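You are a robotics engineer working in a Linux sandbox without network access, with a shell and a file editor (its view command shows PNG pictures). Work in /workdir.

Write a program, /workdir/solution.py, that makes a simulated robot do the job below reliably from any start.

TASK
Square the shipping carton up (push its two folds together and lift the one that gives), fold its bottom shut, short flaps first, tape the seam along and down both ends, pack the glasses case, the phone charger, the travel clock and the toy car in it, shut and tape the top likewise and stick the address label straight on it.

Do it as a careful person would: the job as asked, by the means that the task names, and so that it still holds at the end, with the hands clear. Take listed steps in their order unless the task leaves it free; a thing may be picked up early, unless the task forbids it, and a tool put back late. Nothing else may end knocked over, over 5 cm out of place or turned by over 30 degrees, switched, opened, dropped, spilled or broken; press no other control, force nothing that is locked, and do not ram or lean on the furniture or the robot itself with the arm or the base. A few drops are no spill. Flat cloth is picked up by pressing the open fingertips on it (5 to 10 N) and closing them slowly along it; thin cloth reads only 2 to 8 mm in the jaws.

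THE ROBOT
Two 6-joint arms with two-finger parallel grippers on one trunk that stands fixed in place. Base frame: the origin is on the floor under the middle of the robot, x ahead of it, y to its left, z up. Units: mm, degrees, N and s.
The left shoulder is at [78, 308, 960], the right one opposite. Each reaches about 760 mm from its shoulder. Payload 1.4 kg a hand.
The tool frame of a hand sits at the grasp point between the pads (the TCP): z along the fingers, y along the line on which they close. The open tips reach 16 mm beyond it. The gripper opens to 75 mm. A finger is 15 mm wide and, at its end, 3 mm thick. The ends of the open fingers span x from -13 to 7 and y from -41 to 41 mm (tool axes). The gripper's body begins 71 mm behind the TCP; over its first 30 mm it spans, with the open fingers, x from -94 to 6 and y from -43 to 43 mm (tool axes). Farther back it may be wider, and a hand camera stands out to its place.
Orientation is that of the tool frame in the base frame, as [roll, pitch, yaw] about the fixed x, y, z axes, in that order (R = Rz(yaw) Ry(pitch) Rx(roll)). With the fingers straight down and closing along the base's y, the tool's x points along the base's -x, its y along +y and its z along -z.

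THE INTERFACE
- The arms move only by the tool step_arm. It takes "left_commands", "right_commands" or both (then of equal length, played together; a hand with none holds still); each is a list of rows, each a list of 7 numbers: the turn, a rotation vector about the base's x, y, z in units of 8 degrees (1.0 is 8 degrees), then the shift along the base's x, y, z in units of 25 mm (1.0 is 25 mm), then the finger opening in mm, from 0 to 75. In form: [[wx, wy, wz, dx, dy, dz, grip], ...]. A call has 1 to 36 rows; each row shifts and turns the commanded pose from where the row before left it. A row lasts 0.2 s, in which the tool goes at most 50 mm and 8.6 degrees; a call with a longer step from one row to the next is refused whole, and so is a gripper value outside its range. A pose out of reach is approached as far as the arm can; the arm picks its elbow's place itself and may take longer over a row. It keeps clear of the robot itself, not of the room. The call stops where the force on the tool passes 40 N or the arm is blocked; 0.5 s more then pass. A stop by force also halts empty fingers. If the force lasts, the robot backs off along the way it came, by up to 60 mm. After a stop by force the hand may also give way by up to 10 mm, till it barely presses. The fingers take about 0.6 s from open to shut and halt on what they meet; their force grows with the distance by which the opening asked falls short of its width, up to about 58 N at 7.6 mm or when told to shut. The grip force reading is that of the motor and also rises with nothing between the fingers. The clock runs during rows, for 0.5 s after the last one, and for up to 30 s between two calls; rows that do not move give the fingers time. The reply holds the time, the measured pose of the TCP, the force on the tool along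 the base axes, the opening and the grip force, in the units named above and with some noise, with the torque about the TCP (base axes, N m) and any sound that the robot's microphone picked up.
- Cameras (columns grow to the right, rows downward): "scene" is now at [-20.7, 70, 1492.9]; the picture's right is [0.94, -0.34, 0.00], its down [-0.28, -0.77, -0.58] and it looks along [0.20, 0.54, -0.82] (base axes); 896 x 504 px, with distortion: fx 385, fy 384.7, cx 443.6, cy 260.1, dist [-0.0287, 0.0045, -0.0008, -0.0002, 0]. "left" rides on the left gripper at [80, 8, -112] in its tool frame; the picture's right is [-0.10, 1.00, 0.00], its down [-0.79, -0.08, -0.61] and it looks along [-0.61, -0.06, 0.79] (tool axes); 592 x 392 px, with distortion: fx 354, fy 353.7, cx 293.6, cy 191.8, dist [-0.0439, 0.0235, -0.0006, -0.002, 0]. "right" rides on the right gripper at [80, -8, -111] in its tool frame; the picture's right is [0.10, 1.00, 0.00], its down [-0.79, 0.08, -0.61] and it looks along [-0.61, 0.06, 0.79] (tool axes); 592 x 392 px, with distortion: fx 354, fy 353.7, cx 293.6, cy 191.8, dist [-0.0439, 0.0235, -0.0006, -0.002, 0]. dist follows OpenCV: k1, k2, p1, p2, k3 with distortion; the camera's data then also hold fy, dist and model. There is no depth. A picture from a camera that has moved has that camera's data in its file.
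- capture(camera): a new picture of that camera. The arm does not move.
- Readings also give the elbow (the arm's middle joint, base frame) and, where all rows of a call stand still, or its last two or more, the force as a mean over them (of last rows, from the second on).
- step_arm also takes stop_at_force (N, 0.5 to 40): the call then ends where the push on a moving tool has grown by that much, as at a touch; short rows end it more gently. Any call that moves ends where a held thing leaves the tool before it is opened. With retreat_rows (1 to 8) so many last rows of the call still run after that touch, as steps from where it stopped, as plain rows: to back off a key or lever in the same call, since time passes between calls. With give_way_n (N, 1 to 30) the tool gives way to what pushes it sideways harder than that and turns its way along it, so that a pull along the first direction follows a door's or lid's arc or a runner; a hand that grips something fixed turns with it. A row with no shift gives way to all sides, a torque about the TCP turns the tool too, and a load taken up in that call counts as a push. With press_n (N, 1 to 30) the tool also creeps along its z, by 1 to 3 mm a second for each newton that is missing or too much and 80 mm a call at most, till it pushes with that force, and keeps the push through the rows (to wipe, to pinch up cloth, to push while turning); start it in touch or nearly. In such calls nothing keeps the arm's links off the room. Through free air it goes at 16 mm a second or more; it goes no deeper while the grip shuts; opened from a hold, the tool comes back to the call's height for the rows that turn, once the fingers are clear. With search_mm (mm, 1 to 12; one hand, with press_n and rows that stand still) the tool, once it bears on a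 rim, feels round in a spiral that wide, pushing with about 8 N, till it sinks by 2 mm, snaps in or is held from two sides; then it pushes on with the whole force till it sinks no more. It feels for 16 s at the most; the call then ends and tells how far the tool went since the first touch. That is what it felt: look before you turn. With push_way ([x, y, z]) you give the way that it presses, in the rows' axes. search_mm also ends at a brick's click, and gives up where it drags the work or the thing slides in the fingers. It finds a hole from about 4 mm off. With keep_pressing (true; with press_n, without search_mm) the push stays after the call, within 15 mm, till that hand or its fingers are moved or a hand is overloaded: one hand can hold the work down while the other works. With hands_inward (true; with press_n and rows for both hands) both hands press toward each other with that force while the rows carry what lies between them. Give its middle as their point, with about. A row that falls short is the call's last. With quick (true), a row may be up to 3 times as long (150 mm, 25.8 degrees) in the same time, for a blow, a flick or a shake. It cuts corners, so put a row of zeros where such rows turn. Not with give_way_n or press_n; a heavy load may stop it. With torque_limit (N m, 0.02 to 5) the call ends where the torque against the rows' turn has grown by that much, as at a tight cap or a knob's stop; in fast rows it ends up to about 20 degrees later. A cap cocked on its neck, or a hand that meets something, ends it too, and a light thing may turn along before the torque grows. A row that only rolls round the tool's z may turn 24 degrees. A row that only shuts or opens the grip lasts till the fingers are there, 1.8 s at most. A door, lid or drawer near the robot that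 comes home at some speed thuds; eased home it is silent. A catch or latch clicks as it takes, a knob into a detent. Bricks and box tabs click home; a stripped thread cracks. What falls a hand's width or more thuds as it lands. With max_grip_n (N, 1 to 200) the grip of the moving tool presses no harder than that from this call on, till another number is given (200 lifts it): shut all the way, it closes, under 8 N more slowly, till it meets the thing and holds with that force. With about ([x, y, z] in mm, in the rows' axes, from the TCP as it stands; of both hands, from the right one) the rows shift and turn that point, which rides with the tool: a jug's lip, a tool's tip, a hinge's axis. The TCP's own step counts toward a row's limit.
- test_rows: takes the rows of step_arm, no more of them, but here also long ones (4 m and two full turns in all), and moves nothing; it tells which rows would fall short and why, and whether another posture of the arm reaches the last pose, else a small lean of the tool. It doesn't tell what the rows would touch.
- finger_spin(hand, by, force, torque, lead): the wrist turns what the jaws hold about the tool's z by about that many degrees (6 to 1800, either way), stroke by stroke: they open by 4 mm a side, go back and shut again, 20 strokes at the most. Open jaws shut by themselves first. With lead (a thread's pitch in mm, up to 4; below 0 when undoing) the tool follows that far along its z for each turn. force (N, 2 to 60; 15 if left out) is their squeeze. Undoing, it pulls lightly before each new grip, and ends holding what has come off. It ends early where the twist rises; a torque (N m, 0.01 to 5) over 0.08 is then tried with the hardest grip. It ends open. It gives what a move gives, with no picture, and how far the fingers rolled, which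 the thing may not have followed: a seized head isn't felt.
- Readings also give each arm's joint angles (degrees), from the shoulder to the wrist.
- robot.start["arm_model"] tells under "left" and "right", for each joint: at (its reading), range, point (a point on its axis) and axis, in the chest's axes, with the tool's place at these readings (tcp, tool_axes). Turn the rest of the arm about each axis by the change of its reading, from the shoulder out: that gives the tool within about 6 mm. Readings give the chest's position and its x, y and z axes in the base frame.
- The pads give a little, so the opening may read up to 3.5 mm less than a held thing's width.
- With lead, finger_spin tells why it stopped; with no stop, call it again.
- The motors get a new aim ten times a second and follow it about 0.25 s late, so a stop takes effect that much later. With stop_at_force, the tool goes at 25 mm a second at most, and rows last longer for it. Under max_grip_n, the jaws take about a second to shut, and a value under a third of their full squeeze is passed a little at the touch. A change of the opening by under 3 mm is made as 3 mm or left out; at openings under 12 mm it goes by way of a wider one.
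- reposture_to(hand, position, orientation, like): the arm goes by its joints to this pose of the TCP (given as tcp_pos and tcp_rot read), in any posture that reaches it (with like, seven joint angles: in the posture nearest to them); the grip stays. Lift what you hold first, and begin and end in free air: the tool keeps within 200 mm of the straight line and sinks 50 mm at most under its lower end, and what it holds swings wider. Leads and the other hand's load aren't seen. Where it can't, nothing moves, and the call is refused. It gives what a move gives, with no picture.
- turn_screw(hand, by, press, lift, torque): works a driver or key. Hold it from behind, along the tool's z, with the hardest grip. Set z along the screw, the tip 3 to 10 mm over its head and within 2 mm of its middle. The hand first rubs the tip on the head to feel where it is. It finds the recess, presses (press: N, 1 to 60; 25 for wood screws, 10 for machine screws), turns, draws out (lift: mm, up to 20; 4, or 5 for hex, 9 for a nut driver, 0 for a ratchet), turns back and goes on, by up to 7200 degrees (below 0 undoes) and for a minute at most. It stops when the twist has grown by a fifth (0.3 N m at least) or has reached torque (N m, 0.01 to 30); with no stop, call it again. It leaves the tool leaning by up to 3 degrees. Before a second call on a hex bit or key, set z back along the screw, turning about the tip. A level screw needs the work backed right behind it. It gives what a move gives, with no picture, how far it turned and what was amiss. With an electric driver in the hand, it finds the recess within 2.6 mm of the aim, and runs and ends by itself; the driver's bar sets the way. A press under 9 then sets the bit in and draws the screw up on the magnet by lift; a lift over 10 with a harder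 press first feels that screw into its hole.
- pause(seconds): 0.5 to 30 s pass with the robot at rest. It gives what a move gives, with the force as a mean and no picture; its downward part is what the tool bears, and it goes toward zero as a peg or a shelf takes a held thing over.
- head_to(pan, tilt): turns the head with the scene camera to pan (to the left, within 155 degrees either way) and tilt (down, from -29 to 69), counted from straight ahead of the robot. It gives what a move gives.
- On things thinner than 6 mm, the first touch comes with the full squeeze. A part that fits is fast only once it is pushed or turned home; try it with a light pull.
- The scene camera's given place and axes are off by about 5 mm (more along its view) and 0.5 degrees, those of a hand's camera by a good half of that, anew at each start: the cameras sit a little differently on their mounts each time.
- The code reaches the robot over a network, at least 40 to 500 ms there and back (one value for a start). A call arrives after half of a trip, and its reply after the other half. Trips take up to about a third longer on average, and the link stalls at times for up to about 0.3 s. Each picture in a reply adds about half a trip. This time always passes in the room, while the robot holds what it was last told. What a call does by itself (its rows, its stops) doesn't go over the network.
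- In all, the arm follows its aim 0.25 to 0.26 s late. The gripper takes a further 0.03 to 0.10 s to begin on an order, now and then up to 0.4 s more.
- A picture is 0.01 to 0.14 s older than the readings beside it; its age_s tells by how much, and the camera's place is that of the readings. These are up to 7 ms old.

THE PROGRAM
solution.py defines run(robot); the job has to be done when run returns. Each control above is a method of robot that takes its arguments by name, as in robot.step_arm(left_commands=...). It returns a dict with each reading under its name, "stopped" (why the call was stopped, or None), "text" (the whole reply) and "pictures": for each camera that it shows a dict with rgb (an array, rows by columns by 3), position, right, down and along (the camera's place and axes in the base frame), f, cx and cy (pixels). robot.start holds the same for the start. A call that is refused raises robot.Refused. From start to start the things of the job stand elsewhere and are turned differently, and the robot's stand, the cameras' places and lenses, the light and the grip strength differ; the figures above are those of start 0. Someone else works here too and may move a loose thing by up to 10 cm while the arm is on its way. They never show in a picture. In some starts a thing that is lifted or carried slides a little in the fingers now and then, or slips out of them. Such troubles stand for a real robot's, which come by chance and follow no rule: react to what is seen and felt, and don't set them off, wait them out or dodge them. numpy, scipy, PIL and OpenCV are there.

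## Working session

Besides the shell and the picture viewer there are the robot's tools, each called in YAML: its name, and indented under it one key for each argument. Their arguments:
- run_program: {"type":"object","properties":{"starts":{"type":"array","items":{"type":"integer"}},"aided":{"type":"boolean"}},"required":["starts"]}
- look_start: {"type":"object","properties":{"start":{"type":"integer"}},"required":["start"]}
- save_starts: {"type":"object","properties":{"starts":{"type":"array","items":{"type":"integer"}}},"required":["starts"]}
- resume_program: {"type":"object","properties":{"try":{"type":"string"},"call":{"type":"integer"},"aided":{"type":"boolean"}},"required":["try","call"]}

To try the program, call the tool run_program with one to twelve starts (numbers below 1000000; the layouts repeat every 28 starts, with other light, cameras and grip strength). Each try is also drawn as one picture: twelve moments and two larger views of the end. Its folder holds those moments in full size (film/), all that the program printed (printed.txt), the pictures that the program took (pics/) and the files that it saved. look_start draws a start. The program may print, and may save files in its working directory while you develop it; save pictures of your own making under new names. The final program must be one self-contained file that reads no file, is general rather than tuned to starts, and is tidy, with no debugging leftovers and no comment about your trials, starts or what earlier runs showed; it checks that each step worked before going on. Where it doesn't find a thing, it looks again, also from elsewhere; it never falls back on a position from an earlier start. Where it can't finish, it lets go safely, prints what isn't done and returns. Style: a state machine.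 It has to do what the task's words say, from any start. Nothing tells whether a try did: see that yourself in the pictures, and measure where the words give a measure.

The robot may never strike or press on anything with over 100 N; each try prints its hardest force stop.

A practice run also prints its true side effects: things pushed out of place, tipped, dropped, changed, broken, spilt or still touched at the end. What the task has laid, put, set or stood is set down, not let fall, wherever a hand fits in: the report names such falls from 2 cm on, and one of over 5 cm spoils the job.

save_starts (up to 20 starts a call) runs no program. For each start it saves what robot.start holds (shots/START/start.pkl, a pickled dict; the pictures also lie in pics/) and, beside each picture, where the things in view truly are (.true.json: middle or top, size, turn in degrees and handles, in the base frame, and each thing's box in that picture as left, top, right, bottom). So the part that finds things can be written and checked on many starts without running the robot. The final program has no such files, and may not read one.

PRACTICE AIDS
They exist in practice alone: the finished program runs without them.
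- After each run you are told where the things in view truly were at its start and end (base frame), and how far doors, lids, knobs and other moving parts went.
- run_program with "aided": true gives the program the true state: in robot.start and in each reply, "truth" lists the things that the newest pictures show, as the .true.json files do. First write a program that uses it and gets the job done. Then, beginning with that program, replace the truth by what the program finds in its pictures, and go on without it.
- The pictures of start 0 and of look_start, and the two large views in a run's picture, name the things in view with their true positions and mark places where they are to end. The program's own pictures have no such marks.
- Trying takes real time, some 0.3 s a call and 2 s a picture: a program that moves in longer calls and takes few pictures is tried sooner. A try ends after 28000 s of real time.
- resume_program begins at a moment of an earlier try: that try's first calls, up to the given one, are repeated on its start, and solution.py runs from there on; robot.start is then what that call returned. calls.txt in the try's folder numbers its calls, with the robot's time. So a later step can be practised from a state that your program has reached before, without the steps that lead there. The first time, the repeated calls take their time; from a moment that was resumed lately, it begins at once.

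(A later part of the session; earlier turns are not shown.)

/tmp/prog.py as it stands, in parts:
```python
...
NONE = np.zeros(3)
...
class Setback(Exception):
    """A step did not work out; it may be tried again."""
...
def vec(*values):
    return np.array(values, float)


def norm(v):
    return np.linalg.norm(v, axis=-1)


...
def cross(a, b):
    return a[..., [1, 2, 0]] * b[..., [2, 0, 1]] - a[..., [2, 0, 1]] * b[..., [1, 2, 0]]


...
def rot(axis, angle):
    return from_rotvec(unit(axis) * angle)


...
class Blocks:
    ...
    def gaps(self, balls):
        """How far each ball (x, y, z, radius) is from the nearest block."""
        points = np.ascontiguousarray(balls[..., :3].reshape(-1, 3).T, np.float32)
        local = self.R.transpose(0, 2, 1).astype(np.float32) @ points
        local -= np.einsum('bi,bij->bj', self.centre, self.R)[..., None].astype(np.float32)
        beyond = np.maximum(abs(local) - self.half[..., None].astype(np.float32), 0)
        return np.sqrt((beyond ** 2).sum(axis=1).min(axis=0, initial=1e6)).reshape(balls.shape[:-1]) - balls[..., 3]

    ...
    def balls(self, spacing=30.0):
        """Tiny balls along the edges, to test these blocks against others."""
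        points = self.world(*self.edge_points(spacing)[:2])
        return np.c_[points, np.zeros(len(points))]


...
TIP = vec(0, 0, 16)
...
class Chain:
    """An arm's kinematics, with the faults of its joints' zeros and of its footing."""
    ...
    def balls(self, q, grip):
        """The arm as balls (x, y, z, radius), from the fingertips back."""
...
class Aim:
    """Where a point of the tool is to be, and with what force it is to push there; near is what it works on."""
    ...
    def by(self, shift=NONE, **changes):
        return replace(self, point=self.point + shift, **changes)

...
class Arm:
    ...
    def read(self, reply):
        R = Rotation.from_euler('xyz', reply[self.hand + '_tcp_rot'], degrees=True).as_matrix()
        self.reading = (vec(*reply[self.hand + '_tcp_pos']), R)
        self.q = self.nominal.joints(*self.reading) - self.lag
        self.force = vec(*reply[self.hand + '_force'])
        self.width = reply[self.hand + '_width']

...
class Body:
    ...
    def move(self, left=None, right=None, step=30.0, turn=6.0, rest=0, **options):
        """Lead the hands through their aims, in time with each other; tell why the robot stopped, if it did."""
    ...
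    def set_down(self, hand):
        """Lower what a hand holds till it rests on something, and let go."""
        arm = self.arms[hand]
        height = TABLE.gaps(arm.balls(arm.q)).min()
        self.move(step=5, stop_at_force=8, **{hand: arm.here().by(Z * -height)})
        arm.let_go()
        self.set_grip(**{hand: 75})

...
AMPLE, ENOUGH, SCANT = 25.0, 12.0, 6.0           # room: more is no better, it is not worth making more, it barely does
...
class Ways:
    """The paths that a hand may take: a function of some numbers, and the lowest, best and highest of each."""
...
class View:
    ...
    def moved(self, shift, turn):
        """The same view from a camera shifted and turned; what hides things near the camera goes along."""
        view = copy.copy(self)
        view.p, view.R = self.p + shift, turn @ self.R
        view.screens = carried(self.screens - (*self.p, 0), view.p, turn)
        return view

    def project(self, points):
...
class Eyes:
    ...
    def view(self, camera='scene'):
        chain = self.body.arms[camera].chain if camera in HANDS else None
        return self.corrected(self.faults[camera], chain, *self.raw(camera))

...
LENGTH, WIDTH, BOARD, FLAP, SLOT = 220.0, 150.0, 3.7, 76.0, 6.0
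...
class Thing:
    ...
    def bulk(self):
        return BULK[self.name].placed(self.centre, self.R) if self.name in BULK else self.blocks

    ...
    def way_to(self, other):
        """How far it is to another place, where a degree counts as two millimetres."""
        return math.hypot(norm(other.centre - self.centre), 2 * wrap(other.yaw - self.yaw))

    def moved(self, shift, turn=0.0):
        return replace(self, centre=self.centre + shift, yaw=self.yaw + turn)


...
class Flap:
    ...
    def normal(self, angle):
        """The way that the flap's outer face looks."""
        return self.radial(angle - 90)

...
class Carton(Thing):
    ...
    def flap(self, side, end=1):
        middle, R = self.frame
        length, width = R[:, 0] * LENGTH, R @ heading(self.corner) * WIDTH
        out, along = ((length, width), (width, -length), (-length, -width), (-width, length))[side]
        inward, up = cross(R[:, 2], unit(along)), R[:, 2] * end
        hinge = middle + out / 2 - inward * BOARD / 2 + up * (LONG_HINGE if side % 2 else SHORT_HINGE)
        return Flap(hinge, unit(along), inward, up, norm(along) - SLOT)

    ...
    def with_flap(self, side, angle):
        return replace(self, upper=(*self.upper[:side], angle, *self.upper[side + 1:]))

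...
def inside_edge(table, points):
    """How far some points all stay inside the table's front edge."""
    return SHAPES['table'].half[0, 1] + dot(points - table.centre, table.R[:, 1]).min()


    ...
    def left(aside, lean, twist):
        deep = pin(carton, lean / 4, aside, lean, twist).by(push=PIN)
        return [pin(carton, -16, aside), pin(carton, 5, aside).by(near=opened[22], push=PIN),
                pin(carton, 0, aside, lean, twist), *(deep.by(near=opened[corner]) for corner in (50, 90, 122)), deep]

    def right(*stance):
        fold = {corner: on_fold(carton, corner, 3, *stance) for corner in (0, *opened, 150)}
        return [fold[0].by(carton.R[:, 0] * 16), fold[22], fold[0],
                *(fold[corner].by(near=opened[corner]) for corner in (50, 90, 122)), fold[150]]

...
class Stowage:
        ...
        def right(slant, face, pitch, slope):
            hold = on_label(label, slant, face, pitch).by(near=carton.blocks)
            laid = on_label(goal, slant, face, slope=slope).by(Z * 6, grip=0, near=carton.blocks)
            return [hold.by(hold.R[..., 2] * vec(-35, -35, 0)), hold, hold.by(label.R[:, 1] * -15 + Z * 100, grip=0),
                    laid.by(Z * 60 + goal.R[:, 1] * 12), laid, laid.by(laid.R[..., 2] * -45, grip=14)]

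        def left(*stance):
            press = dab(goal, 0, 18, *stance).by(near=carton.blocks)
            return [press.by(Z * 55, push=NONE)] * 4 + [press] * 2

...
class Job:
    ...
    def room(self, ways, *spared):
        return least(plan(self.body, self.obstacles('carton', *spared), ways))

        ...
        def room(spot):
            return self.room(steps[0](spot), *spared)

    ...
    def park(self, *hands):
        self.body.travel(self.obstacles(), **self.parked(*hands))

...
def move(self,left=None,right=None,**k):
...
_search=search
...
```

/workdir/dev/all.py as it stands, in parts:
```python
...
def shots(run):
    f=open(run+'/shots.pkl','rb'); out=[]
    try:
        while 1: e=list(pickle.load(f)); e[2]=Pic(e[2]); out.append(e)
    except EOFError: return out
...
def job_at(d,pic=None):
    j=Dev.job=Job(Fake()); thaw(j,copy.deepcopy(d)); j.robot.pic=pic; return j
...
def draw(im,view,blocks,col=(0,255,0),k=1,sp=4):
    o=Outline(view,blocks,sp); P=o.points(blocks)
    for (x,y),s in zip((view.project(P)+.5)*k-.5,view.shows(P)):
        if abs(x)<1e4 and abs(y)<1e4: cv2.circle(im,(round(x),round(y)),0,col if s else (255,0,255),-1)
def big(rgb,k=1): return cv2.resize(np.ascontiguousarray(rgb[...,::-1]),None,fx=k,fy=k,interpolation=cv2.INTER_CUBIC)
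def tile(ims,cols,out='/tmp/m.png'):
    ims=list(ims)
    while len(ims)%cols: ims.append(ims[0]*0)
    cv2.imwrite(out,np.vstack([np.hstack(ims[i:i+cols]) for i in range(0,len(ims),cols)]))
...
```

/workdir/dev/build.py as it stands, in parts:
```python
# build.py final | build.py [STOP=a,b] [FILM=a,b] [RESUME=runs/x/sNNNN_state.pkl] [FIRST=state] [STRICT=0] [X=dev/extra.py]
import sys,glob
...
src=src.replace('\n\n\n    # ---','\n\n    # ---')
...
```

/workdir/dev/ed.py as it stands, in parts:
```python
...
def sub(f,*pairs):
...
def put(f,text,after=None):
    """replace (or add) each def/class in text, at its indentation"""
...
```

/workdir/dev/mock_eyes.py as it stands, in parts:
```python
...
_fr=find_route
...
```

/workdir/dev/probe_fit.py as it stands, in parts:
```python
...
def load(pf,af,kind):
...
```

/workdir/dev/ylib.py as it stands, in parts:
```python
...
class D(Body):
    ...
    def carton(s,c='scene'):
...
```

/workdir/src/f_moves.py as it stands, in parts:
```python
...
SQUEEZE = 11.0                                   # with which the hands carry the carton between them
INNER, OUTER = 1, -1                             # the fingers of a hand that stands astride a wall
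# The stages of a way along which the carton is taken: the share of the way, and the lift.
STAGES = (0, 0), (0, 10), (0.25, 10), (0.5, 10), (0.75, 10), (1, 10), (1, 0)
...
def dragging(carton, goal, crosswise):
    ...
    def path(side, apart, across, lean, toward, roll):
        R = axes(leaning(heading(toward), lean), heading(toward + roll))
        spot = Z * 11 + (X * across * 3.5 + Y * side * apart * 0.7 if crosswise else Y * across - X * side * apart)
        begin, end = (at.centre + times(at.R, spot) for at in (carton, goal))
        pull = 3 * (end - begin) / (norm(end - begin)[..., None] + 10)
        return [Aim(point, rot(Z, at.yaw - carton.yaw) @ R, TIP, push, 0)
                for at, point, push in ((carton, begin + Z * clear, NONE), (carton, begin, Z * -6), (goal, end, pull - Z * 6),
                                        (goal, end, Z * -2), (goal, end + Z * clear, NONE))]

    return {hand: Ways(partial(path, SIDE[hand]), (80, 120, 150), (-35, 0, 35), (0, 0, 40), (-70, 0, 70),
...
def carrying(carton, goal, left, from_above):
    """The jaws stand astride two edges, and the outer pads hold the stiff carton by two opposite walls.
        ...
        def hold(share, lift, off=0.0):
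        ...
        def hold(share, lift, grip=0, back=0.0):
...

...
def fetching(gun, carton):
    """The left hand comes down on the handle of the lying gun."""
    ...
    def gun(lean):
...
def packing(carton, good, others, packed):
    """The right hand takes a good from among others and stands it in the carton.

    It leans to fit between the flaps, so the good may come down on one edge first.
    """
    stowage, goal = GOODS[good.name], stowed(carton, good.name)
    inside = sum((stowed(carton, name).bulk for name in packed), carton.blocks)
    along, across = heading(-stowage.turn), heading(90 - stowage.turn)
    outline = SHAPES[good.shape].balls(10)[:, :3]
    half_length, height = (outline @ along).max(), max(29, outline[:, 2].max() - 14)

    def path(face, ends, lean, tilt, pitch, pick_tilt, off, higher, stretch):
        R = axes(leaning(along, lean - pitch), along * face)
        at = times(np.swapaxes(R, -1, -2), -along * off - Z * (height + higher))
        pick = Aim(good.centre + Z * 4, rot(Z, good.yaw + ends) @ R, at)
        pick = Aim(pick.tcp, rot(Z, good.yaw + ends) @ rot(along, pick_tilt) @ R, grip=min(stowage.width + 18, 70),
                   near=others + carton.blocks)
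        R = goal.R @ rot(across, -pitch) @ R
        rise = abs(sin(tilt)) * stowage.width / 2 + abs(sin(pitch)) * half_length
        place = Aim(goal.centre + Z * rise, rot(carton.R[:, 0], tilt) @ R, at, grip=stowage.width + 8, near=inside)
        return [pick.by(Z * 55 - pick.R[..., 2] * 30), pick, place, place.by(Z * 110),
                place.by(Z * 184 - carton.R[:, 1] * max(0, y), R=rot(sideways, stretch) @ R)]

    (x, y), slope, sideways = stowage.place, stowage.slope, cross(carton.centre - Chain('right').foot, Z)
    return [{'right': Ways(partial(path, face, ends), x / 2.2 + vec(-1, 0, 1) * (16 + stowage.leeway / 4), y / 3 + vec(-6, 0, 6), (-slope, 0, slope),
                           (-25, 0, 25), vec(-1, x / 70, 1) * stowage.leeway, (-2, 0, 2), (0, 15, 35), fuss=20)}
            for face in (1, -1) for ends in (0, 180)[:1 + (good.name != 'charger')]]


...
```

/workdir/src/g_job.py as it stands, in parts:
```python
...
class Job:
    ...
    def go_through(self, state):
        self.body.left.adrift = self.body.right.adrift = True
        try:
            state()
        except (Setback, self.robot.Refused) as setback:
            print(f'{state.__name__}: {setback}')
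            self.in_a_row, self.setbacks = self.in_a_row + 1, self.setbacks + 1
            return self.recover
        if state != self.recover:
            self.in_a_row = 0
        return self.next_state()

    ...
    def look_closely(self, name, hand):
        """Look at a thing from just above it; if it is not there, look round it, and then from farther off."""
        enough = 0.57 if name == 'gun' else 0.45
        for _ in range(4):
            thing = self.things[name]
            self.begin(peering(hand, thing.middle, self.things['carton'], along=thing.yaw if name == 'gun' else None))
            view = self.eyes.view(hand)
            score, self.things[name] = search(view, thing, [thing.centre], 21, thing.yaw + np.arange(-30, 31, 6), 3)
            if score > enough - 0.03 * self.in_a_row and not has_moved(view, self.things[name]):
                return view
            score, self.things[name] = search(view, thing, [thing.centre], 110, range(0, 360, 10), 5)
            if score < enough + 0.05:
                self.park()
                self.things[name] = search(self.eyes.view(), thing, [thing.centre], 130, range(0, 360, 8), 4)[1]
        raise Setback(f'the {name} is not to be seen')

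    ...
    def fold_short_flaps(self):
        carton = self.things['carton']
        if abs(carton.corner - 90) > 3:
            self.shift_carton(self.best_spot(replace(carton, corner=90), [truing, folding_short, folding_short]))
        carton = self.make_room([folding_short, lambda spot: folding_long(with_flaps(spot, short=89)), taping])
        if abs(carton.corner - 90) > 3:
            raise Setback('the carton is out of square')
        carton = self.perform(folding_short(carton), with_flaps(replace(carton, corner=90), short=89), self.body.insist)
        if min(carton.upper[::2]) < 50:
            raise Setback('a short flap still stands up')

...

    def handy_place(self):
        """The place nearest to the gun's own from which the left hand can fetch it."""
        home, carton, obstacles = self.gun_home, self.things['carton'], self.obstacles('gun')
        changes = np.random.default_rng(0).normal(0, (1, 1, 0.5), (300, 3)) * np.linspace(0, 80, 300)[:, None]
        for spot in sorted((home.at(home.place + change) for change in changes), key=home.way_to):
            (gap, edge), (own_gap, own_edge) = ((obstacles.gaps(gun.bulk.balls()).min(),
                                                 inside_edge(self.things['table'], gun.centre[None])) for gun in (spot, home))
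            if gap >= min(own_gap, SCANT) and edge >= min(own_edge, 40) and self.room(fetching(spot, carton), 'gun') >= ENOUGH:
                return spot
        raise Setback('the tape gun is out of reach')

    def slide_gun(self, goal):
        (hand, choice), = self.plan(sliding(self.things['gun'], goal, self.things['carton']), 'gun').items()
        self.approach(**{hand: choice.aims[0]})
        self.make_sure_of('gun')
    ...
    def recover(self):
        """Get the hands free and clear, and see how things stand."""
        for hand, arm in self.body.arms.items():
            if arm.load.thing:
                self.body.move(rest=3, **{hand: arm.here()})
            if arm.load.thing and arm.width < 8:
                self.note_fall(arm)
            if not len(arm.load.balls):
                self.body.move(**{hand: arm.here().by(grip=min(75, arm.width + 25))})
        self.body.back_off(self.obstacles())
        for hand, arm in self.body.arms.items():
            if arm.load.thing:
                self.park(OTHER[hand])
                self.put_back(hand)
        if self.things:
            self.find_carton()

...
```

```bash
cd /workdir && cat > /tmp/a.py <<'E'
exec(open('/workdir/dev/all.py').read())
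ims=[]
for run,ns,name in (('100_start85',(187,588),'gun'),('100_start89',(288,290,313,316),'charger')):
    for e in shots('runs/'+run):
        if e[0] in ns:
            j=job_at(e[3],e[2]); v=j.eyes.view(e[1]); t=j.things[name]; im=big(e[2]['rgb'])
            if 'look_closely' in e[5]: sc,t=_search(v,t,[t.centre],21,t.yaw+np.arange(-30,31,6),3)
            draw(im,v,t.blocks,sp=2)
            if name!='gun':
                for n in ('case','clock','car','tray'): draw(im,v,j.things[n].blocks,(255,255,0),sp=3)
            ims.append(im)
tile(ims,2)
E
python3 /tmp/a.py; grep -h "found.*gun" runs/100_start*/log.txt runs/095_start*/log.txt | awk '{print $4}' | sort | uniq -c | awk '{printf "%s:%s ",$2,$1}'
```

```text
0.36:1 0.47:2 0.49:1 0.50:2 0.51:1 0.52:2 0.53:3 0.54:4 0.55:6 0.56:4 0.57:1 0.58:7 0.61:2 0.62:1 0.65:2 0.66:6 0.67:4 0.68:5 0.69:3 0.70:2 0.71:6 0.72:5 0.73:9 0.74:7 0.75:13 0.76:17 0.77:16 0.78:9 0.79:9 0.80:7 0.81:12 0.82:11 0.83:9 0.84:4 
```

View /tmp/m.png

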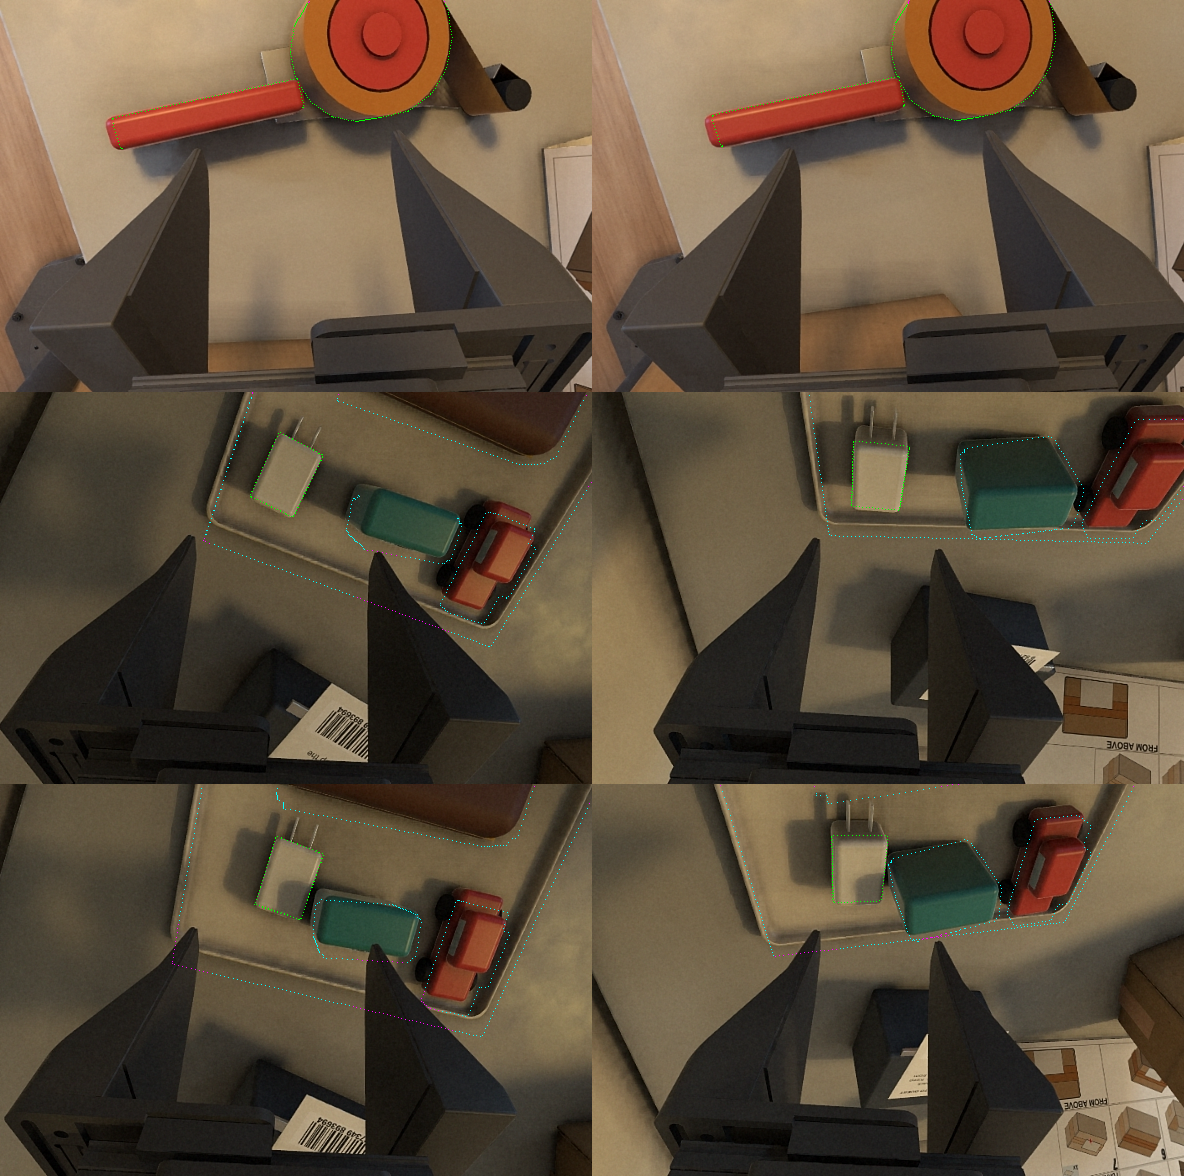

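```bash
cd /workdir && sed -n 1,92p src/b_arms.py; cat src/c_plan.py; awk '/== pack 32/,/== pack 36/' runs/100_start89/log.txt | cut -c1-150 | head -24
```

```text
# ---------------------------------------------------------------- the arms

UPPER, FORE, FORE_SKEW, WRIST, HAND, CRANK, HUB = 264.0, 252.2, 13.76, 73.9, 166.5, 44.0, 20.0
Q_LOW = vec(-148, -88, 19, -88, 2, -118)
Q_HIGH = vec(173, 118, 175, 88, 178, 118)
STIFFNESS = vec(80, 80, 80, 10, 10, 10)          # N m per radian
SLACK = vec(0.2, 0.7, 0.45, 0.3, 0.4, 0.33)      # friction holds each joint back by so much
LASH = vec(0.17, 0.05, 0, 0.03, 0.05, 0)         # each link trails its motor by so much
TIP = vec(0, 0, 16)
PARKED = vec(-5, -30, 80, 50, 90, 0)

FINGER_BALLS = np.array([(2, 2, 11, 5), (-1, 3, 2, 7), (-4, 5, -10, 10), (-7, 7, -28, 13), (-28, 7, -30, 13),
                         (-10, 10, -54, 16), (-45, 10, -48, 16), (-80, 10, -58, 17)], float)
HAND_BALLS = np.array([(x, y, -88, 19) for x in (-12, -44, -76) for y in (-26, 0, 26)]
                      + [(-44, 0, -125, 32), (-44, 0, -170, 36), (80, 0, -112, 20), (45, 0, -118, 11),
                         (18, 0, -122, 11)], float)
TRUNK = Blocks(upright((35, 0, 826), (270, 874, 72)), upright((-10, 0, 1200), (100, 100, 700)),
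               *(upright((60, 300 * side, height), size) for side in SIDE.values()
                 for height, size in ((900, (110, 110, 110)), (980, (90, 110, 60)))))
TABLE = Blocks(upright((500, 0, TABLE_TOP - 100), (3000, 3000, 200)))


class Chain:
    """An arm's kinematics, with the faults of its joints' zeros and of its footing."""

    def __init__(self, hand, faults=(0,) * 11):
        faults = np.array(faults, float)
        self.side = SIDE[hand]
        self.zero = faults[:6]
        self.foot = vec(60, 300 * self.side, 960) + faults[6:9]
        self.tilt = from_rotvec(vec(*faults[9:], 0))

    def joints(self, p, R):
        """The joint angles for tool poses; out of reach, the elbow's angle runs on below its range."""
        z, x = R[..., 2] @ self.tilt, R[..., 0] @ self.tilt
        c = (p - self.foot) @ self.tilt - HAND * z - CRANK * x
        radial = unit(c * (1, 1, 0))
        aside = np.degrees(np.arcsin(np.clip(dot(z, cross(Z, radial)), -1, 1)))
        pitch = atan2(dot(z, radial), z[..., 2]) % 360
        under = cos(pitch)[..., None] * radial - sin(pitch)[..., None] * Z
        roll = atan2(dot(cross(under, x), z), dot(under, x))
        out, up = dot(c, radial) - HUB - WRIST * sin(pitch), c[..., 2] - WRIST * cos(pitch)
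        span = np.hypot(out, up)
        bend = np.degrees(np.arccos(np.clip((span ** 2 - UPPER ** 2 - FORE ** 2) / (2 * UPPER * FORE), -1, 1)))
        shoulder = atan2(out, up) - atan2(FORE * sin(bend), UPPER + FORE * cos(bend))
        elbow = bend + FORE_SKEW
        return np.stack([-self.side * atan2(c[..., 1], c[..., 0]), shoulder,
                         elbow - np.maximum(0, span - UPPER - FORE), pitch - shoulder - elbow,
                         90 + self.side * aside, -self.side * roll], axis=-1) - self.zero

    def links(self, q):
        """Shoulder, elbow, wrist and the wrist's centre, the way its motor stands out, and the tool's pose."""
        swing, shoulder, elbow, wrist, aside, roll = np.moveaxis(q + self.zero, -1, 0)[..., None]
        ahead, left, up = self.tilt.T
        radial = cos(swing) * ahead - self.side * sin(swing) * left
        across = cross(up, radial)
        pitch, aside, roll = shoulder + elbow + wrist, self.side * (aside - 90), -self.side * roll
        points = [self.foot + HUB * radial]
        for length, angle in ((UPPER, shoulder), (FORE, shoulder + elbow - FORE_SKEW), (WRIST, pitch)):
            points.append(points[-1] + length * (sin(angle) * radial + cos(angle) * up))
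        under = cos(pitch) * radial - sin(pitch) * up
        z = cos(aside) * (sin(pitch) * radial + cos(pitch) * up) + sin(aside) * across
        x = cos(roll) * under + sin(roll) * cross(z, under)
        return (*points, -under, points[-1] + HAND * z + CRANK * x, np.stack([x, cross(z, x), z], axis=-1))

    def pose(self, q):
        return self.links(q)[-2:]

    def jacobian(self, q):
        """Shift (mm) and turn (rad) of the tool for a radian of each joint."""
        p, R = self.pose(q[..., None, :] + np.vstack([np.zeros(6), np.degrees(np.eye(6) * 1e-4)]))
        turn = R[..., 1:, :, :] @ np.swapaxes(R[..., :1, :, :], -1, -2)
        return np.concatenate([p[..., 1:, :] - p[..., :1, :], turn[..., [2, 0, 1], [1, 2, 0]]], axis=-1) / 1e-4

    def balls(self, q, grip):
        """The arm as balls (x, y, z, radius), from the fingertips back."""
        shoulder, elbow, wrist, centre, out, p, R = self.links(q)
        finger = FINGER_BALLS + vec(0, grip / 2, 0, 0)
        fingers = np.stack([finger, finger * (1, -1, 1, 1)], axis=1).reshape(-1, 4)
        fore = wrist - elbow
        crook = elbow + fore * 0.057 + cross(fore, unit(cross(Z, shoulder - self.foot))) * 0.231
        rest = [(centre + 65 * out, 36), (wrist + 45 * out + 0.27 * (centre - wrist), 22)]
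        rest += [(crook + (wrist - crook) * s, radius) for s, radius in ((1, 43), (0.83, 34), (0.65, 30), (0.48, 30))]
        rest += [(crook * 0.75 + elbow * 0.15 + wrist * 0.1, 74)]
        rest += [(elbow + (shoulder - elbow) * s, radius) for s, radius in ((0.2, 54), (0.5, 32))]
        rest = np.stack([np.insert(point, 3, radius, axis=-1) for point, radius in rest], axis=-2)
        return np.concatenate([carried(np.vstack([fingers, HAND_BALLS]), p, R), rest], axis=-2)


@dataclass
class Aim:
    """Where a point of the tool is to be, and with what force it is to push there; near is what it works on."""
# ---------------------------------------------------------------- planning

AMPLE, ENOUGH, SCANT = 25.0, 12.0, 6.0           # room: more is no better, it is not worth making more, it barely does
# How much nearer than the forearm each ball may come to the work: the fingertips touch it.
LEEWAY = np.r_[np.repeat((99, 99, 22, 17, 15, 14, 14, 14), 2), [12] * (len(HAND_BALLS) + 2), [0] * 7]
GUARDED = [25, 26, 27, 30, 31, 32]               # the balls of wrist and camera


class Ways:
    """The paths that a hand may take: a function of some numbers, and the lowest, best and highest of each."""

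    def __init__(self, path, *ranges, load=None, fuss=16, room=AMPLE, limits=Q_HIGH):
        self.path, self.load, self.fuss, self.limits = path, load, fuss, limits
        self.room = np.clip(room, -AMPLE, AMPLE)
        self.low, self.best, self.high = np.array(ranges, float).T

    def draw(self, rng, about, spread):
        reach, count = (self.high - self.low) * spread, min(6 ** len(about), 300)
        low, high = np.maximum(self.low, about - reach), np.minimum(self.high, about + reach)
        return np.vstack([about, rng.uniform(low, high, (count, len(about)))])

    def oddness(self, numbers):
        return self.fuss * (((numbers - self.best) / (self.high - self.low + 1e-9)) ** 2).sum(axis=1)


@dataclass
class Choice:
    """One of a hand's ways, and the room that it leaves to joint limits, obstacles and the other arm."""
    ways: Ways
    numbers: np.ndarray
    room: float = -1e3
    merit: float = -1e3
    balls: np.ndarray = None

    @property
    def aims(self):
        return self.ways.path(*self.numbers)


def choose(arm, ways, numbers, obstacles, other):
    """The best of some ways, given the other arm's balls at each aim of its path."""
    aims, load = ways.path(*numbers.T[..., None]), ways.load or arm.load
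    q = np.stack([np.broadcast_to(arm.joints(aim), (len(numbers), 6)) for aim in aims], axis=1)
    room = np.minimum((q - Q_LOW) * (3, 3, 0.9, 3, 3, 3), (ways.limits - q) * 3).min(axis=(1, 2), initial=ways.room)
    if room.max() < -AMPLE:
        return Choice(ways, numbers[room.argmax()], room.max(), room.max())
    kept = np.argsort(-np.minimum(room + AMPLE * (np.arange(len(room)) == 0), 12), kind='stable')[:50]
    wrenches = [np.broadcast_to(aim.wrench + load.wrench(aim.R), (len(numbers), 6)) for aim in aims]
    numbers, q, room = numbers[kept], q[kept], room[kept]
    balls = np.stack([arm.balls(q[:, k], aim.grip, load) for k, aim in enumerate(aims)], axis=1)
    # The robot keeps itself clear of where it is told to be, which under a push is not where it is.
    told = arm.nominal.balls(q + arm.give(q, np.stack(wrenches, axis=1)[kept]), 0)[..., GUARDED, :]
    gaps = [(aim.near + TABLE).gaps(balls[:, k, :len(LEEWAY)]) + LEEWAY for k, aim in enumerate(aims)]
    gaps += [obstacles.gaps(balls) + 5 * (balls[..., 3] < 18), TRUNK.gaps(told)]
    balls = np.concatenate([balls, told], axis=-2)
    if other is not None:
        gaps.append(gaps_between(balls, other) - 8)
    room = np.min([room, *(gap.reshape(len(room), -1).min(axis=1) for gap in gaps)], axis=0)
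    merit = room - ways.oddness(numbers)
    best = merit.argmax()
    return Choice(ways, numbers[best], room[best], merit[best], balls[best])


def plan(body, obstacles, ways, rounds=10):
    """A choice for each hand that has ways; the hands choose in turn, ever nearer to their last choice.

    Of a list of such ways the best is taken.
    """
    if isinstance(ways, list):
        return max((plan(body, obstacles, one) for one in ways), key=partial(least, measure='merit'))
    rng = np.random.default_rng(0)
    chosen = {hand: Choice(ways[hand], ways[hand].best) for hand in ways}
    for spread, hand in itertools.product((1, 0.5, 0.2, 1, 0.5, 0.3, 0.2, 0.15, 0.1, 0.06)[:rounds], ways):
        idle = body.arms[OTHER[hand]]
        other = chosen[idle.hand].balls if idle.hand in ways else idle.balls(idle.q)
        numbers = ways[hand].draw(rng, chosen[hand].numbers, spread)
        chosen[hand] = choose(body.arms[hand], ways[hand], numbers, obstacles, other)
        if chosen[hand].balls is None:
            return {hand: chosen[hand]}
    return chosen


def least(chosen, measure='room'):
    return min(getattr(choice, measure) for choice in chosen.values())


def rough_merit(body, obstacles, ways, enough):
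    """A quick estimate of the best plan's merit, up to what is enough."""
    best = -np.inf
    for one in ways if isinstance(ways, list) else [ways]:
        if best < enough:
            best = max(best, least(plan(body, obstacles, one, 3), 'merit'))
    return min(best, enough)
== pack 329 t 829.2 cpu 257.6
  plan r 25/25 [  0  -1 189 227]
  found 332 charger 0.86 [2.7 1.5] 0
  plan l 25/25 [  0 -12   0   0   0] r 25/23 [-4 31  0  1  0]
341 perf l -3,0,2 p0 w40 r 3,2,3 p0 w40 rw=87 C=385,-50,792/152/90 case=235,-359,762/92/0 charger=310,-410,758/86/0 clock=337,-351,772/97/0
  seen 343 (435 16 -26.6) S c90 [0 0 0 0] -> (435 17 -28.8) S c90 [0 0 0 0] 0.69 err [ 87. 135.   1.] -180.8 
  seen 343 (506 17 -65.6) S c90 [0 0 0 0] -> (483 32 -54.6) S c90 [0 0 0 0] 0.35 err [161. 127.   1.] -206.6 
  seen 343 (435 16 -26.6) S c90 [0 0 0 0] -> (435 17 -28.8) S c90 [0 0 0 0] 0.69 err [ 87. 135.   1.] -180.8 
  seen 343 (506 17 -65.6) S c90 [0 0 0 0] -> (435 17 -28.8) S c90 [0 0 0 0] 0.69 err [ 87. 135.   1.] -180.8 
  plan r 15/6 [-15  16 -22  13  -5   1  17]
347 pack r -1,-1,1 p0 w48  C=385,-50,792/152/90
350 set_ r 1,-1,1 p0 w32  C=385,-50,792/152/90 charger=310,-406,758/85/1
351 pack r 2,0,2 p0 w31  C=385,-50,792/152/90 charger=306,-414,843/84/5
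356 pack r -1,0,3 p0 w31 rw=87 C=385,-50,792/152/90 charger=385,66,882/64/23
357 pack r 1,0,3 p0 w31 rw=87 C=385,-50,792/152/90 charger=387,67,815/64/23
359 pack r 2,2,3 p2 w31 rw=87 C=384,-46,793/150/90 charger=390,69,773/64/23
360 set_ r 4,3,2 p2 w42 rw=87 C=384,-46,793/150/90 charger=385,74,761/66/0
361 pack r 2,-1,-1 p0 w42 rw=87 C=384,-47,792/150/90
  seen 363 (435 17 -28.8) S c90 [0 0 0 0] -> (434 20 -30.0) S c90 [0 0 0 0] 0.74 err [ 89. 133.   1.] -180.0 
== pack 363 t 931.2 cpu 286.7
```

```bash
cd /workdir && cat > /tmp/e.py <<'E'
exec(open('/workdir/dev/ed.py').read())
sub('g_job',"""            if score < enough + 0.05:
                self.park()""","""            if score > enough - 0.12 and self.things[name].way_to(thing) < 20:
                return view
            if score < enough + 0.05:
                self.park()""")
E
python3 /tmp/e.py; for s in 77 85 88; do echo "-- $s"; awk '/== fold_short/{n++} n>=1' runs/100_start$s/log.txt | awk '/insi/{exit} 1' | grep -v -E "reco |back |restate" | cut -c1-150 | awk '!/seen/ || !s[$2]++'; done
```

```text
-- 77
== fold_short_flaps 109 t 247.4 cpu 56.9
  plan l 25/25 [ -1 -11   0   0   0] r 13/5 [-28  55   0  -2   1]
119 perf l -2,-2,0 p0 w40 r 2,0,0 p0 w40 rw=87 C=379,28,866/-60/90
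  seen 121 (443 68 -59.7) S c89 [0 0 0 0] -> (443 70 -58.7) S c86 [0 0 0 0] 0.83 err [-4.  8.  1.] 1.3 
SETBACK the carton is out of square ['fold_short_flaps']
== recover 121 t 307.9 cpu 179.9
  seen 129 (443 70 -58.7) S c86 [0 0 0 0] -> (443 71 -58.8) S c86 [0 0 0 0] 0.82 err [-4.  8.  1.] 1.2 
== fold_short_flaps 129 t 319.3 cpu 180.5
  plan l 25/25 [ -1 -11   0   0   0] r 25/23 [-2 36  0  1  1]
138 perf l -1,-1,-3 p0 w40 r 0,-3,0 p0 w40  C=380,25,866/-59/90
  seen 140 (443 71 -58.8) S c90 [0 0 0 0] -> (443 71 -57.9) S c89 [0 0 0 0] 0.85 err [-3.  7.  1.] 1.1 
  plan l 18/17 [11 21  0] r 18/16 [ 12 -33   0]
-- 85
== fold_short_flaps 101 t 226.8 cpu 36.6
  plan l 25/21 [ -1 -51   0   1  -1] r 25/24 [-1 21  0  0  0]
111 perf l 0,1,3 p0 w40 r -2,0,-1 p0 w40 rw=87 C=357,-97,866/-53/90
  seen 113 (411 -59 -53.2) S c87 [0 0 0 0] -> (412 -54 -53.0) S c86 [0 0 0 0] 0.83 err [-9.  0.  1.] 0.0 
SETBACK the carton is out of square ['fold_short_flaps']
== recover 113 t 287.9 cpu 150.3
  seen 121 (412 -54 -53.0) S c86 [0 0 0 0] -> (412 -54 -52.9) S c86 [0 0 0 0] 0.81 err [-9.  0.  1.] 0.1 
== fold_short_flaps 121 t 299.6 cpu 151.0
  plan l 25/23 [ -2 -26   0  -2  -2] r 25/24 [ 3 20  0  0  0]
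126 perf l -1,0,-2 p0 w40 r -1,0,-1 p0 w40 rw=88 C=357,-99,866/-51/90
  seen 128 (412 -54 -52.9) S c90 [0 0 0 0] -> (409 -52 -51.6) S c87 [0 0 0 0] 0.84 err [-10.   2.   1.] -0.6 
  plan l 17/16 [ 11 -20   0] r 18/17 [ 11 -22   0]
-- 88
== fold_short_flaps 106 t 211.0 cpu 38.7
  plan l 25/25 [  0 -11   0   0   0]
114 perf l -1,-1,-1 p0 w40 rw=77 C=318,269,866/-66/90
  seen 117 (383 269 -74.9) S c84 [0 0 0 0] -> (395 274 -67.4) S c77 [0 0 0 0] 0.90 err [ 2. -8.  1.] -1.4 
SETBACK the carton is out of square ['fold_short_flaps']
== recover 117 t 263.8 cpu 143.2
  seen 125 (395 274 -67.4) S c77 [0 0 0 0] -> (395 274 -67.4) S c77 [0 0 0 0] 0.90 err [ 2. -8.  1.] -1.4 
== fold_short_flaps 125 t 272.3 cpu 143.8
  plan l 25/25 [ -1 -11   0   0   0] r 25/17 [-12  55  -1  -3   1]
133 perf l 1,1,0 p0 w40 r 1,1,-4 p0 w40  C=321,253,866/-66/90
  seen 135 (395 274 -67.4) S c90 [0 0 0 0] -> (393 275 -67.2) S c90 [0 0 0 0] 0.91 err [ 2. -8.  1.] -1.2 
  plan l 18/17 [11 21  0] r 17/15 [ 12 -36   0]
```

```bash
cd /workdir && cat > /tmp/e.py <<'E'
exec(open('/workdir/dev/ed.py').read())
sub('g_job',"""        if abs(carton.corner - 90) > 3:
            raise Setback('the carton is out of square')""","""        if abs(carton.corner - 90) > 3 + self.in_a_row / 2:
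            raise Setback('the carton is out of square')""",
"""            if arm.load.thing:
                self.body.set_down(hand)""","""            if len(arm.load.balls):
                self.body.set_down(hand)""",
"        self.body.left.adrift = self.body.right.adrift = True\n","        self.body.start_afresh()\n")
put('b_arms','''
    def start_afresh(self):
        """Have both hands' poses restated before they next move."""
        self.left.adrift = self.right.adrift = True
''',after='move')
E
python3 /tmp/e.py; awk 'length>120{print FILENAME":"FNR": "$0}' src/*.py; cat dev/mock.py
```

```text
src/d_sight.py:46:             cv2.fillPoly(mask, [self.project(centre + ring.T * (radius + 0.025 * norm(centre - self.p))).astype(np.int32)], 1)
src/e_things.py:255:             carton = max((carton.with_flap(side, angle) for angle in range(-6, 90 if side % 2 else 110, 4)), key=likelihood)
src/f_moves.py:17: LONG_FOLD = (0, 2, 48), (12, 5.5, 48), (22, 7.5, 48), (34, 7.5, 48), (46, 7.5, 44), (60, 8, 38), (75, 8, 28), (90, 9, 22)
src/f_moves.py:30:                 for at, point, push in ((carton, begin + Z * clear, NONE), (carton, begin, Z * -6), (goal, end, pull - Z * 6),
src/f_moves.py:94:             return Aim(middle - wall.inward * (BOARD / 2 + off) + away * (depth - half), R, TIP + Y * 37.5 * np.sign(face),
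src/f_moves.py:97:         return [hold(0, 0, 30), hold(0, 0, 3), *(hold(*stage) for stage in STAGES), hold(1, -4), hold(1, 0, 3), hold(1, 0, 25)]
src/f_moves.py:99:     return {hand: Ways(partial(path, side), (28 + pivot / 3, 45 + pivot / 5, 65), (pivot * 0.7 - 45, 0, 45 - pivot * 0.7), (-1, 0.01, 1))
src/f_moves.py:114:     return pinches + [carrying(carton, goal, left, above) for left in lefts for above in (False, True) if not carton.slack]
src/f_moves.py:211:         backing = [on.by(flap.inward * 9 - Z * 3, push=flap.inward * thrust, brace=Z * -3 * packed) for thrust in thrusts]
src/f_moves.py:357:     return [{'right': Ways(partial(path, face, ends), x / 2.2 + vec(-1, 0, 1) * (16 + stowage.leeway / 4), y / 3 + vec(-6, 0, 6), (-slope, 0, slope),
src/g_job.py:366:                                                  inside_edge(self.things['table'], gun.centre[None])) for gun in (spot, home))
src/g_job.py:367:             if gap >= min(own_gap, SCANT) and edge >= min(own_edge, 40) and self.room(fetching(spot, carton), 'gun') >= ENOUGH:
src/g_job.py:468:             self.things[name] = max((self.things[name].moved(NONE, turn) for turn in (0, 180)), key=partial(prong_lines, view))
# dry run of solution.py from a layout, on a robot that simply follows its rows: mock.py layouts [first state]
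import sys,pickle,os,glob,time,traceback
exec(compile(open('/workdir/solution.py').read(),'solution.py','exec'))
class Mock:
    class Refused(Exception): pass
    def __init__(s): s.start=pickle.load(open('/workdir/shots/27/start.pkl','rb')); s.S=dict(s.start,text='',stopped=None); s.t=0
    def step_arm(s,**k):
        for h in HANDS:
            rows=k.get(h+'_commands')
            if rows is None: continue
            assert 1<=len(rows)<=36; n=len(rows)
            for r in rows: assert len(r)==7 and 0<=r[6]<=75 and norm(vec(*r[3:6]))*25<=50 and norm(vec(*r[:3]))*8<=8.6,r
            a=Dev.job.body.arms[h]; q=a.joints(a.aim); p,R=a.nominal.pose(q+a.lag)
            if joint_room(q)<0: print('  !! joint limit',h,q,[f.name for f in traceback.extract_stack()[1:-3]])
            s.S[h+'_tcp_pos']=p; s.S[h+'_tcp_rot']=Rotation.from_matrix(R).as_euler('xyz',degrees=True); s.S[h+'_width']=max(r[6],22*(r[6]<1 and h=='left') if 'tape' in Dev.state else list(GOODS.values())[min(3,len(Dev.job.packed))].width*(r[6]<1) if Dev.state=='pack' else 0)
        s.t+=n*.2+.8; return dict(s.S)
    def capture(s,camera): return {'text':'','pictures':{camera:s.start['pictures'][camera]}}
    def __getattr__(s,n): return lambda **k: dict(s.S)
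exec(open('/workdir/dev/mock_eyes.py').read())
Dev.state=''; Dev.log=open('/tmp/mock.log','w')
for n in ([int(f[-6:-4]) for f in sorted(glob.glob('/workdir/runs/layout*.pkl'))] if sys.argv[1]=='all' else map(int,sys.argv[1].split(','))):
    j=Dev.job=Job(Mock()); j.things={k:(Carton if k=='carton' else Thing)(k,*t) for k,t in pickle.load(open('/workdir/runs/layout%02d.pkl'%n,'rb')).items()}
    j.park(); j.eyes.calibrated=True; j.gun_home=j.things['gun']; state=j.square_up; out=Dev.out=[]; t=time.time(); say('#### layout',n)
    try:
        while state and state.__name__ not in STOP and len(out)<150: out.append('|'+''.join(w[0] for w in state.__name__.split('_'))); say('==',state.__name__); Dev.state=state.__name__; pickle.dump(freeze(),open('/tmp/mock_%d_%s.pkl'%(n,state.__name__),'wb')); state(); state=j.next_state()
    except Exception as e: out.append('SETBACK %s %s'%(e,[f.name for f in traceback.extract_tb(e.__traceback__)][1:]))
    print(n,' '.join(out),'sim %.0f cpu %.0f'%(j.robot.t,time.time()-t),flush=True)
```

```bash
cd /workdir && cat > /tmp/e.py <<'E'
exec(open('/workdir/dev/ed.py').read())
sub('d_sight',"""            cv2.fillPoly(mask, [self.project(centre + ring.T * (radius + 0.025 * norm(centre - self.p))).astype(np.int32)], 1)
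""","""            rim = centre + ring.T * (radius + 0.025 * norm(centre - self.p))
            cv2.fillPoly(mask, [self.project(rim).astype(np.int32)], 1)
""")
sub('e_things',"""            carton = max((carton.with_flap(side, angle) for angle in range(-6, 90 if side % 2 else 110, 4)), key=likelihood)
""","""            angles = range(-6, 90 if side % 2 else 110, 4)
            carton = max((carton.with_flap(side, angle) for angle in angles), key=likelihood)
""")
sub('f_moves',"LONG_FOLD = (0, 2, 48), (12, 5.5, 48), (22, 7.5, 48), (34, 7.5, 48), (46, 7.5, 44), (60, 8, 38), (75, 8, 28), (90, 9, 22)",
"""LONG_FOLD = ((0, 2, 48), (12, 5.5, 48), (22, 7.5, 48), (34, 7.5, 48),
             (46, 7.5, 44), (60, 8, 38), (75, 8, 28), (90, 9, 22))""",
"""        return [Aim(point, rot(Z, at.yaw - carton.yaw) @ R, TIP, push, 0)
                for at, point, push in ((carton, begin + Z * clear, NONE), (carton, begin, Z * -6), (goal, end, pull - Z * 6),
                                        (goal, end, Z * -2), (goal, end + Z * clear, NONE))]
""","""        stages = ((carton, begin + Z * clear, NONE), (carton, begin, Z * -6), (goal, end, pull - Z * 6),
                  (goal, end, Z * -2), (goal, end + Z * clear, NONE))
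        return [Aim(point, rot(Z, at.yaw - carton.yaw) @ R, TIP, push, 0) for at, point, push in stages]
""","""            return Aim(middle - wall.inward * (BOARD / 2 + off) + away * (depth - half), R, TIP + Y * 37.5 * np.sign(face),
                       wall.inward * (0 if off else SQUEEZE), 75, held.blocks)

        return [hold(0, 0, 30), hold(0, 0, 3), *(hold(*stage) for stage in STAGES), hold(1, -4), hold(1, 0, 3), hold(1, 0, 25)]

    return {hand: Ways(partial(path, side), (28 + pivot / 3, 45 + pivot / 5, 65), (pivot * 0.7 - 45, 0, 45 - pivot * 0.7), (-1, 0.01, 1))
""","""            return Aim(middle - wall.inward * (BOARD / 2 + off) + away * (depth - half), R,
                       TIP + Y * 37.5 * np.sign(face), wall.inward * (0 if off else SQUEEZE), 75, held.blocks)

        return [hold(0, 0, 30), hold(0, 0, 3), *(hold(*stage) for stage in STAGES),
                hold(1, -4), hold(1, 0, 3), hold(1, 0, 25)]

    inwards, pitches = (28 + pivot / 3, 45 + pivot / 5, 65), vec(-1, 0, 1) * (45 - pivot * 0.7)
    return {hand: Ways(partial(path, side), inwards, pitches, (-1, 0.01, 1))
""","""    return pinches + [carrying(carton, goal, left, above) for left in lefts for above in (False, True) if not carton.slack]
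""","""    return pinches + [carrying(carton, goal, left, from_above)
                      for left in lefts for from_above in (False, True) if not carton.slack]
""","""        backing = [on.by(flap.inward * 9 - Z * 3, push=flap.inward * thrust, brace=Z * -3 * packed) for thrust in thrusts]
""","""        backing = [on.by(flap.inward * 9 - Z * 3, push=flap.inward * thrust, brace=Z * -3 * packed)
                   for thrust in thrusts]
""","""    (x, y), slope, sideways = stowage.place, stowage.slope, cross(carton.centre - Chain('right').foot, Z)
    return [{'right': Ways(partial(path, face, ends), x / 2.2 + vec(-1, 0, 1) * (16 + stowage.leeway / 4), y / 3 + vec(-6, 0, 6), (-slope, 0, slope),
                           (-25, 0, 25), vec(-1, x / 70, 1) * stowage.leeway, (-2, 0, 2), (0, 15, 35), fuss=20)}
""","""    (x, y), span, sideways = stowage.place, vec(-1, 0, 1), cross(carton.centre - Chain('right').foot, Z)
    ranges = (x / 2.2 + span * (16 + stowage.leeway / 4), y / 3 + span * 6, span * stowage.slope, span * 25,
              vec(-1, x / 70, 1) * stowage.leeway, span * 2, (0, 15, 35))
    return [{'right': Ways(partial(path, face, ends), *ranges, fuss=20)}
""")
s=open('src/f_moves.py').read().replace("(-1, 0.01, 1)","FACES").replace("INNER, OUTER = 1, -1 ","FACES = -1, 0.01, 1                              # by its sign, which way round a hand is held\nINNER, OUTER = 1, -1 "); open('src/f_moves.py','w').write(s)
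put('g_job','''
    def handy_place(self):
        """The place nearest to the gun's own from which the left hand can fetch it."""
        def margins(gun):
            return vec(obstacles.gaps(gun.bulk.balls()).min(), inside_edge(self.things['table'], gun.centre[None]))

        home, carton, obstacles = self.gun_home, self.things['carton'], self.obstacles('gun')
        wanted = np.minimum(margins(home), (SCANT, 40))
        changes = np.random.default_rng(0).normal(0, (1, 1, 0.5), (300, 3)) * np.linspace(0, 80, 300)[:, None]
        for spot in sorted((home.at(home.place + change) for change in changes), key=home.way_to):
            if (margins(spot) >= wanted).all() and self.room(fetching(spot, carton), 'gun') >= ENOUGH:
                return spot
        raise Setback('the tape gun is out of reach')
''')
sub('g_job',"""            self.things[name] = max((self.things[name].moved(NONE, turn) for turn in (0, 180)), key=partial(prong_lines, view))
""","""            either_way = (self.things[name].moved(NONE, turn) for turn in (0, 180))
            self.things[name] = max(either_way, key=partial(prong_lines, view))
""")
E
python3 /tmp/e.py; awk 'length>120{print FILENAME":"FNR": "$0}' src/*.py; cat dev/mock_eyes.py | cut -c1-200; echo "def seam_offset(*a): return 0" >> dev/mock_eyes.py; python3 dev/build.py STRICT=6; (timeout 570 python3 dev/mock.py 1 > /tmp/m1.txt 2>&1 & timeout 570 python3 dev/mock.py 23 > /tmp/m2.txt 2>&1; wait); tail -c 900 /tmp/m1.txt /tmp/m2.txt
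```

```text
match_carton=lambda view,c,*a:(c,1)
_plan=Job.plan; _shift=Job.shift_carton
def _p(self,*a,**k): r=_plan(self,*a,**k); Dev.out.append('%.0f'%least(r)); return r
def _s(self,g): Dev.out.append('>(%.0f %.0f %.0f)'%(*g.centre[:2],g.yaw)); return _shift(self,g)
Job.plan=_p; Job.shift_carton=_s
_fr=find_route
def find_route(a,b,f,cl):
    r=_fr(a,b,f,cl)
    if r: return r
    else:
        print('  NOWAY',*['%s %.0f@%d'%(q.round(),c.min(),c.argmin()) for q,c in zip((a,b),cl(np.array([a,b])))],*[x.q.round() for x in Dev.job.body.arms.values()])
search=lambda view,t,*a:(1,t)
evidence=lambda *a:0
scan=lambda view,cue,t,*a:(a[0]!=12,t)
handle_end=lambda v:7
tape_shows=lambda v,p,a:np.ones(len(p),bool)
has_moved=lambda *a:False
sized_up=lambda v,t:t
==> /tmp/m1.txt <==
  NOWAY [ -5. -30.  80.  50.  90.   0.] 32@38 [ 51.  17. 141. -16. 128.  63.] 5@0 [ 10.  44. 105.   1.  23. -36.] [ -5. -30.  80.  50.  90.  -0.]
1 |su 13 |to 25 |fsf >(477 -102 -71) 25 18 |flf >(383 -87 -38) 25 15 |t >(431 -60 -54) 20 25 25 25 25 25 |t >(502 -27 -41) 8 >(502 -27 -41) 25 25 25 25 25 25 |to >(492 -9 -64) 25 25 |to 25 |p 25 21 |p 25 >(490 -58 -37) 25 14 |p 25 16 |p 25 23 |fsf 14 |flf 7 |t 25 25 25 25 25 |t >(479 -91 -66) 25 >(479 -91 -66) 25 25 25 25 22 22 25 |tg 25 |tl >(497 -89 -12) 25 25 19 SETBACK the label is still on the feeder ['take_label'] sim 993 cpu 509

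==> /tmp/m2.txt <==
23 |su 17 |to 25 |fsf 14 |flf >(393 -34 -56) 18 14 |t 25 25 25 22 22 25 |t >(502 -27 -41) 16 >(502 -27 -41) 25 25 25 25 25 25 |to >(492 -9 -64) 25 25 |to 25 |p 25 20 |p 25 >(480 -50 -32) 25 12 |p 25 16 |p 25 15 |fsf >(409 -32 -52) 25 18 |flf 10 |t 25 25 25 15 15 25 |t >(478 -20 -38) 18 >(478 -20 -38) 25 25 25 25 25 25 |tg 25 |tl >(547 -86 11) 25 25 16 SETBACK the label is still on the feeder ['take_label'] sim 968 cpu 525
```

```bash
cd /workdir && sed -i 's/a\[0\]!=12/a[0]!=15/' dev/mock_eyes.py && rm -rf src_105 && cp -r src src_105 && python3 dev/build.py STRICT=6; df -h /workdir | tail -1
```

```text
/dev/vda        252G   12G   70G  14% /
```

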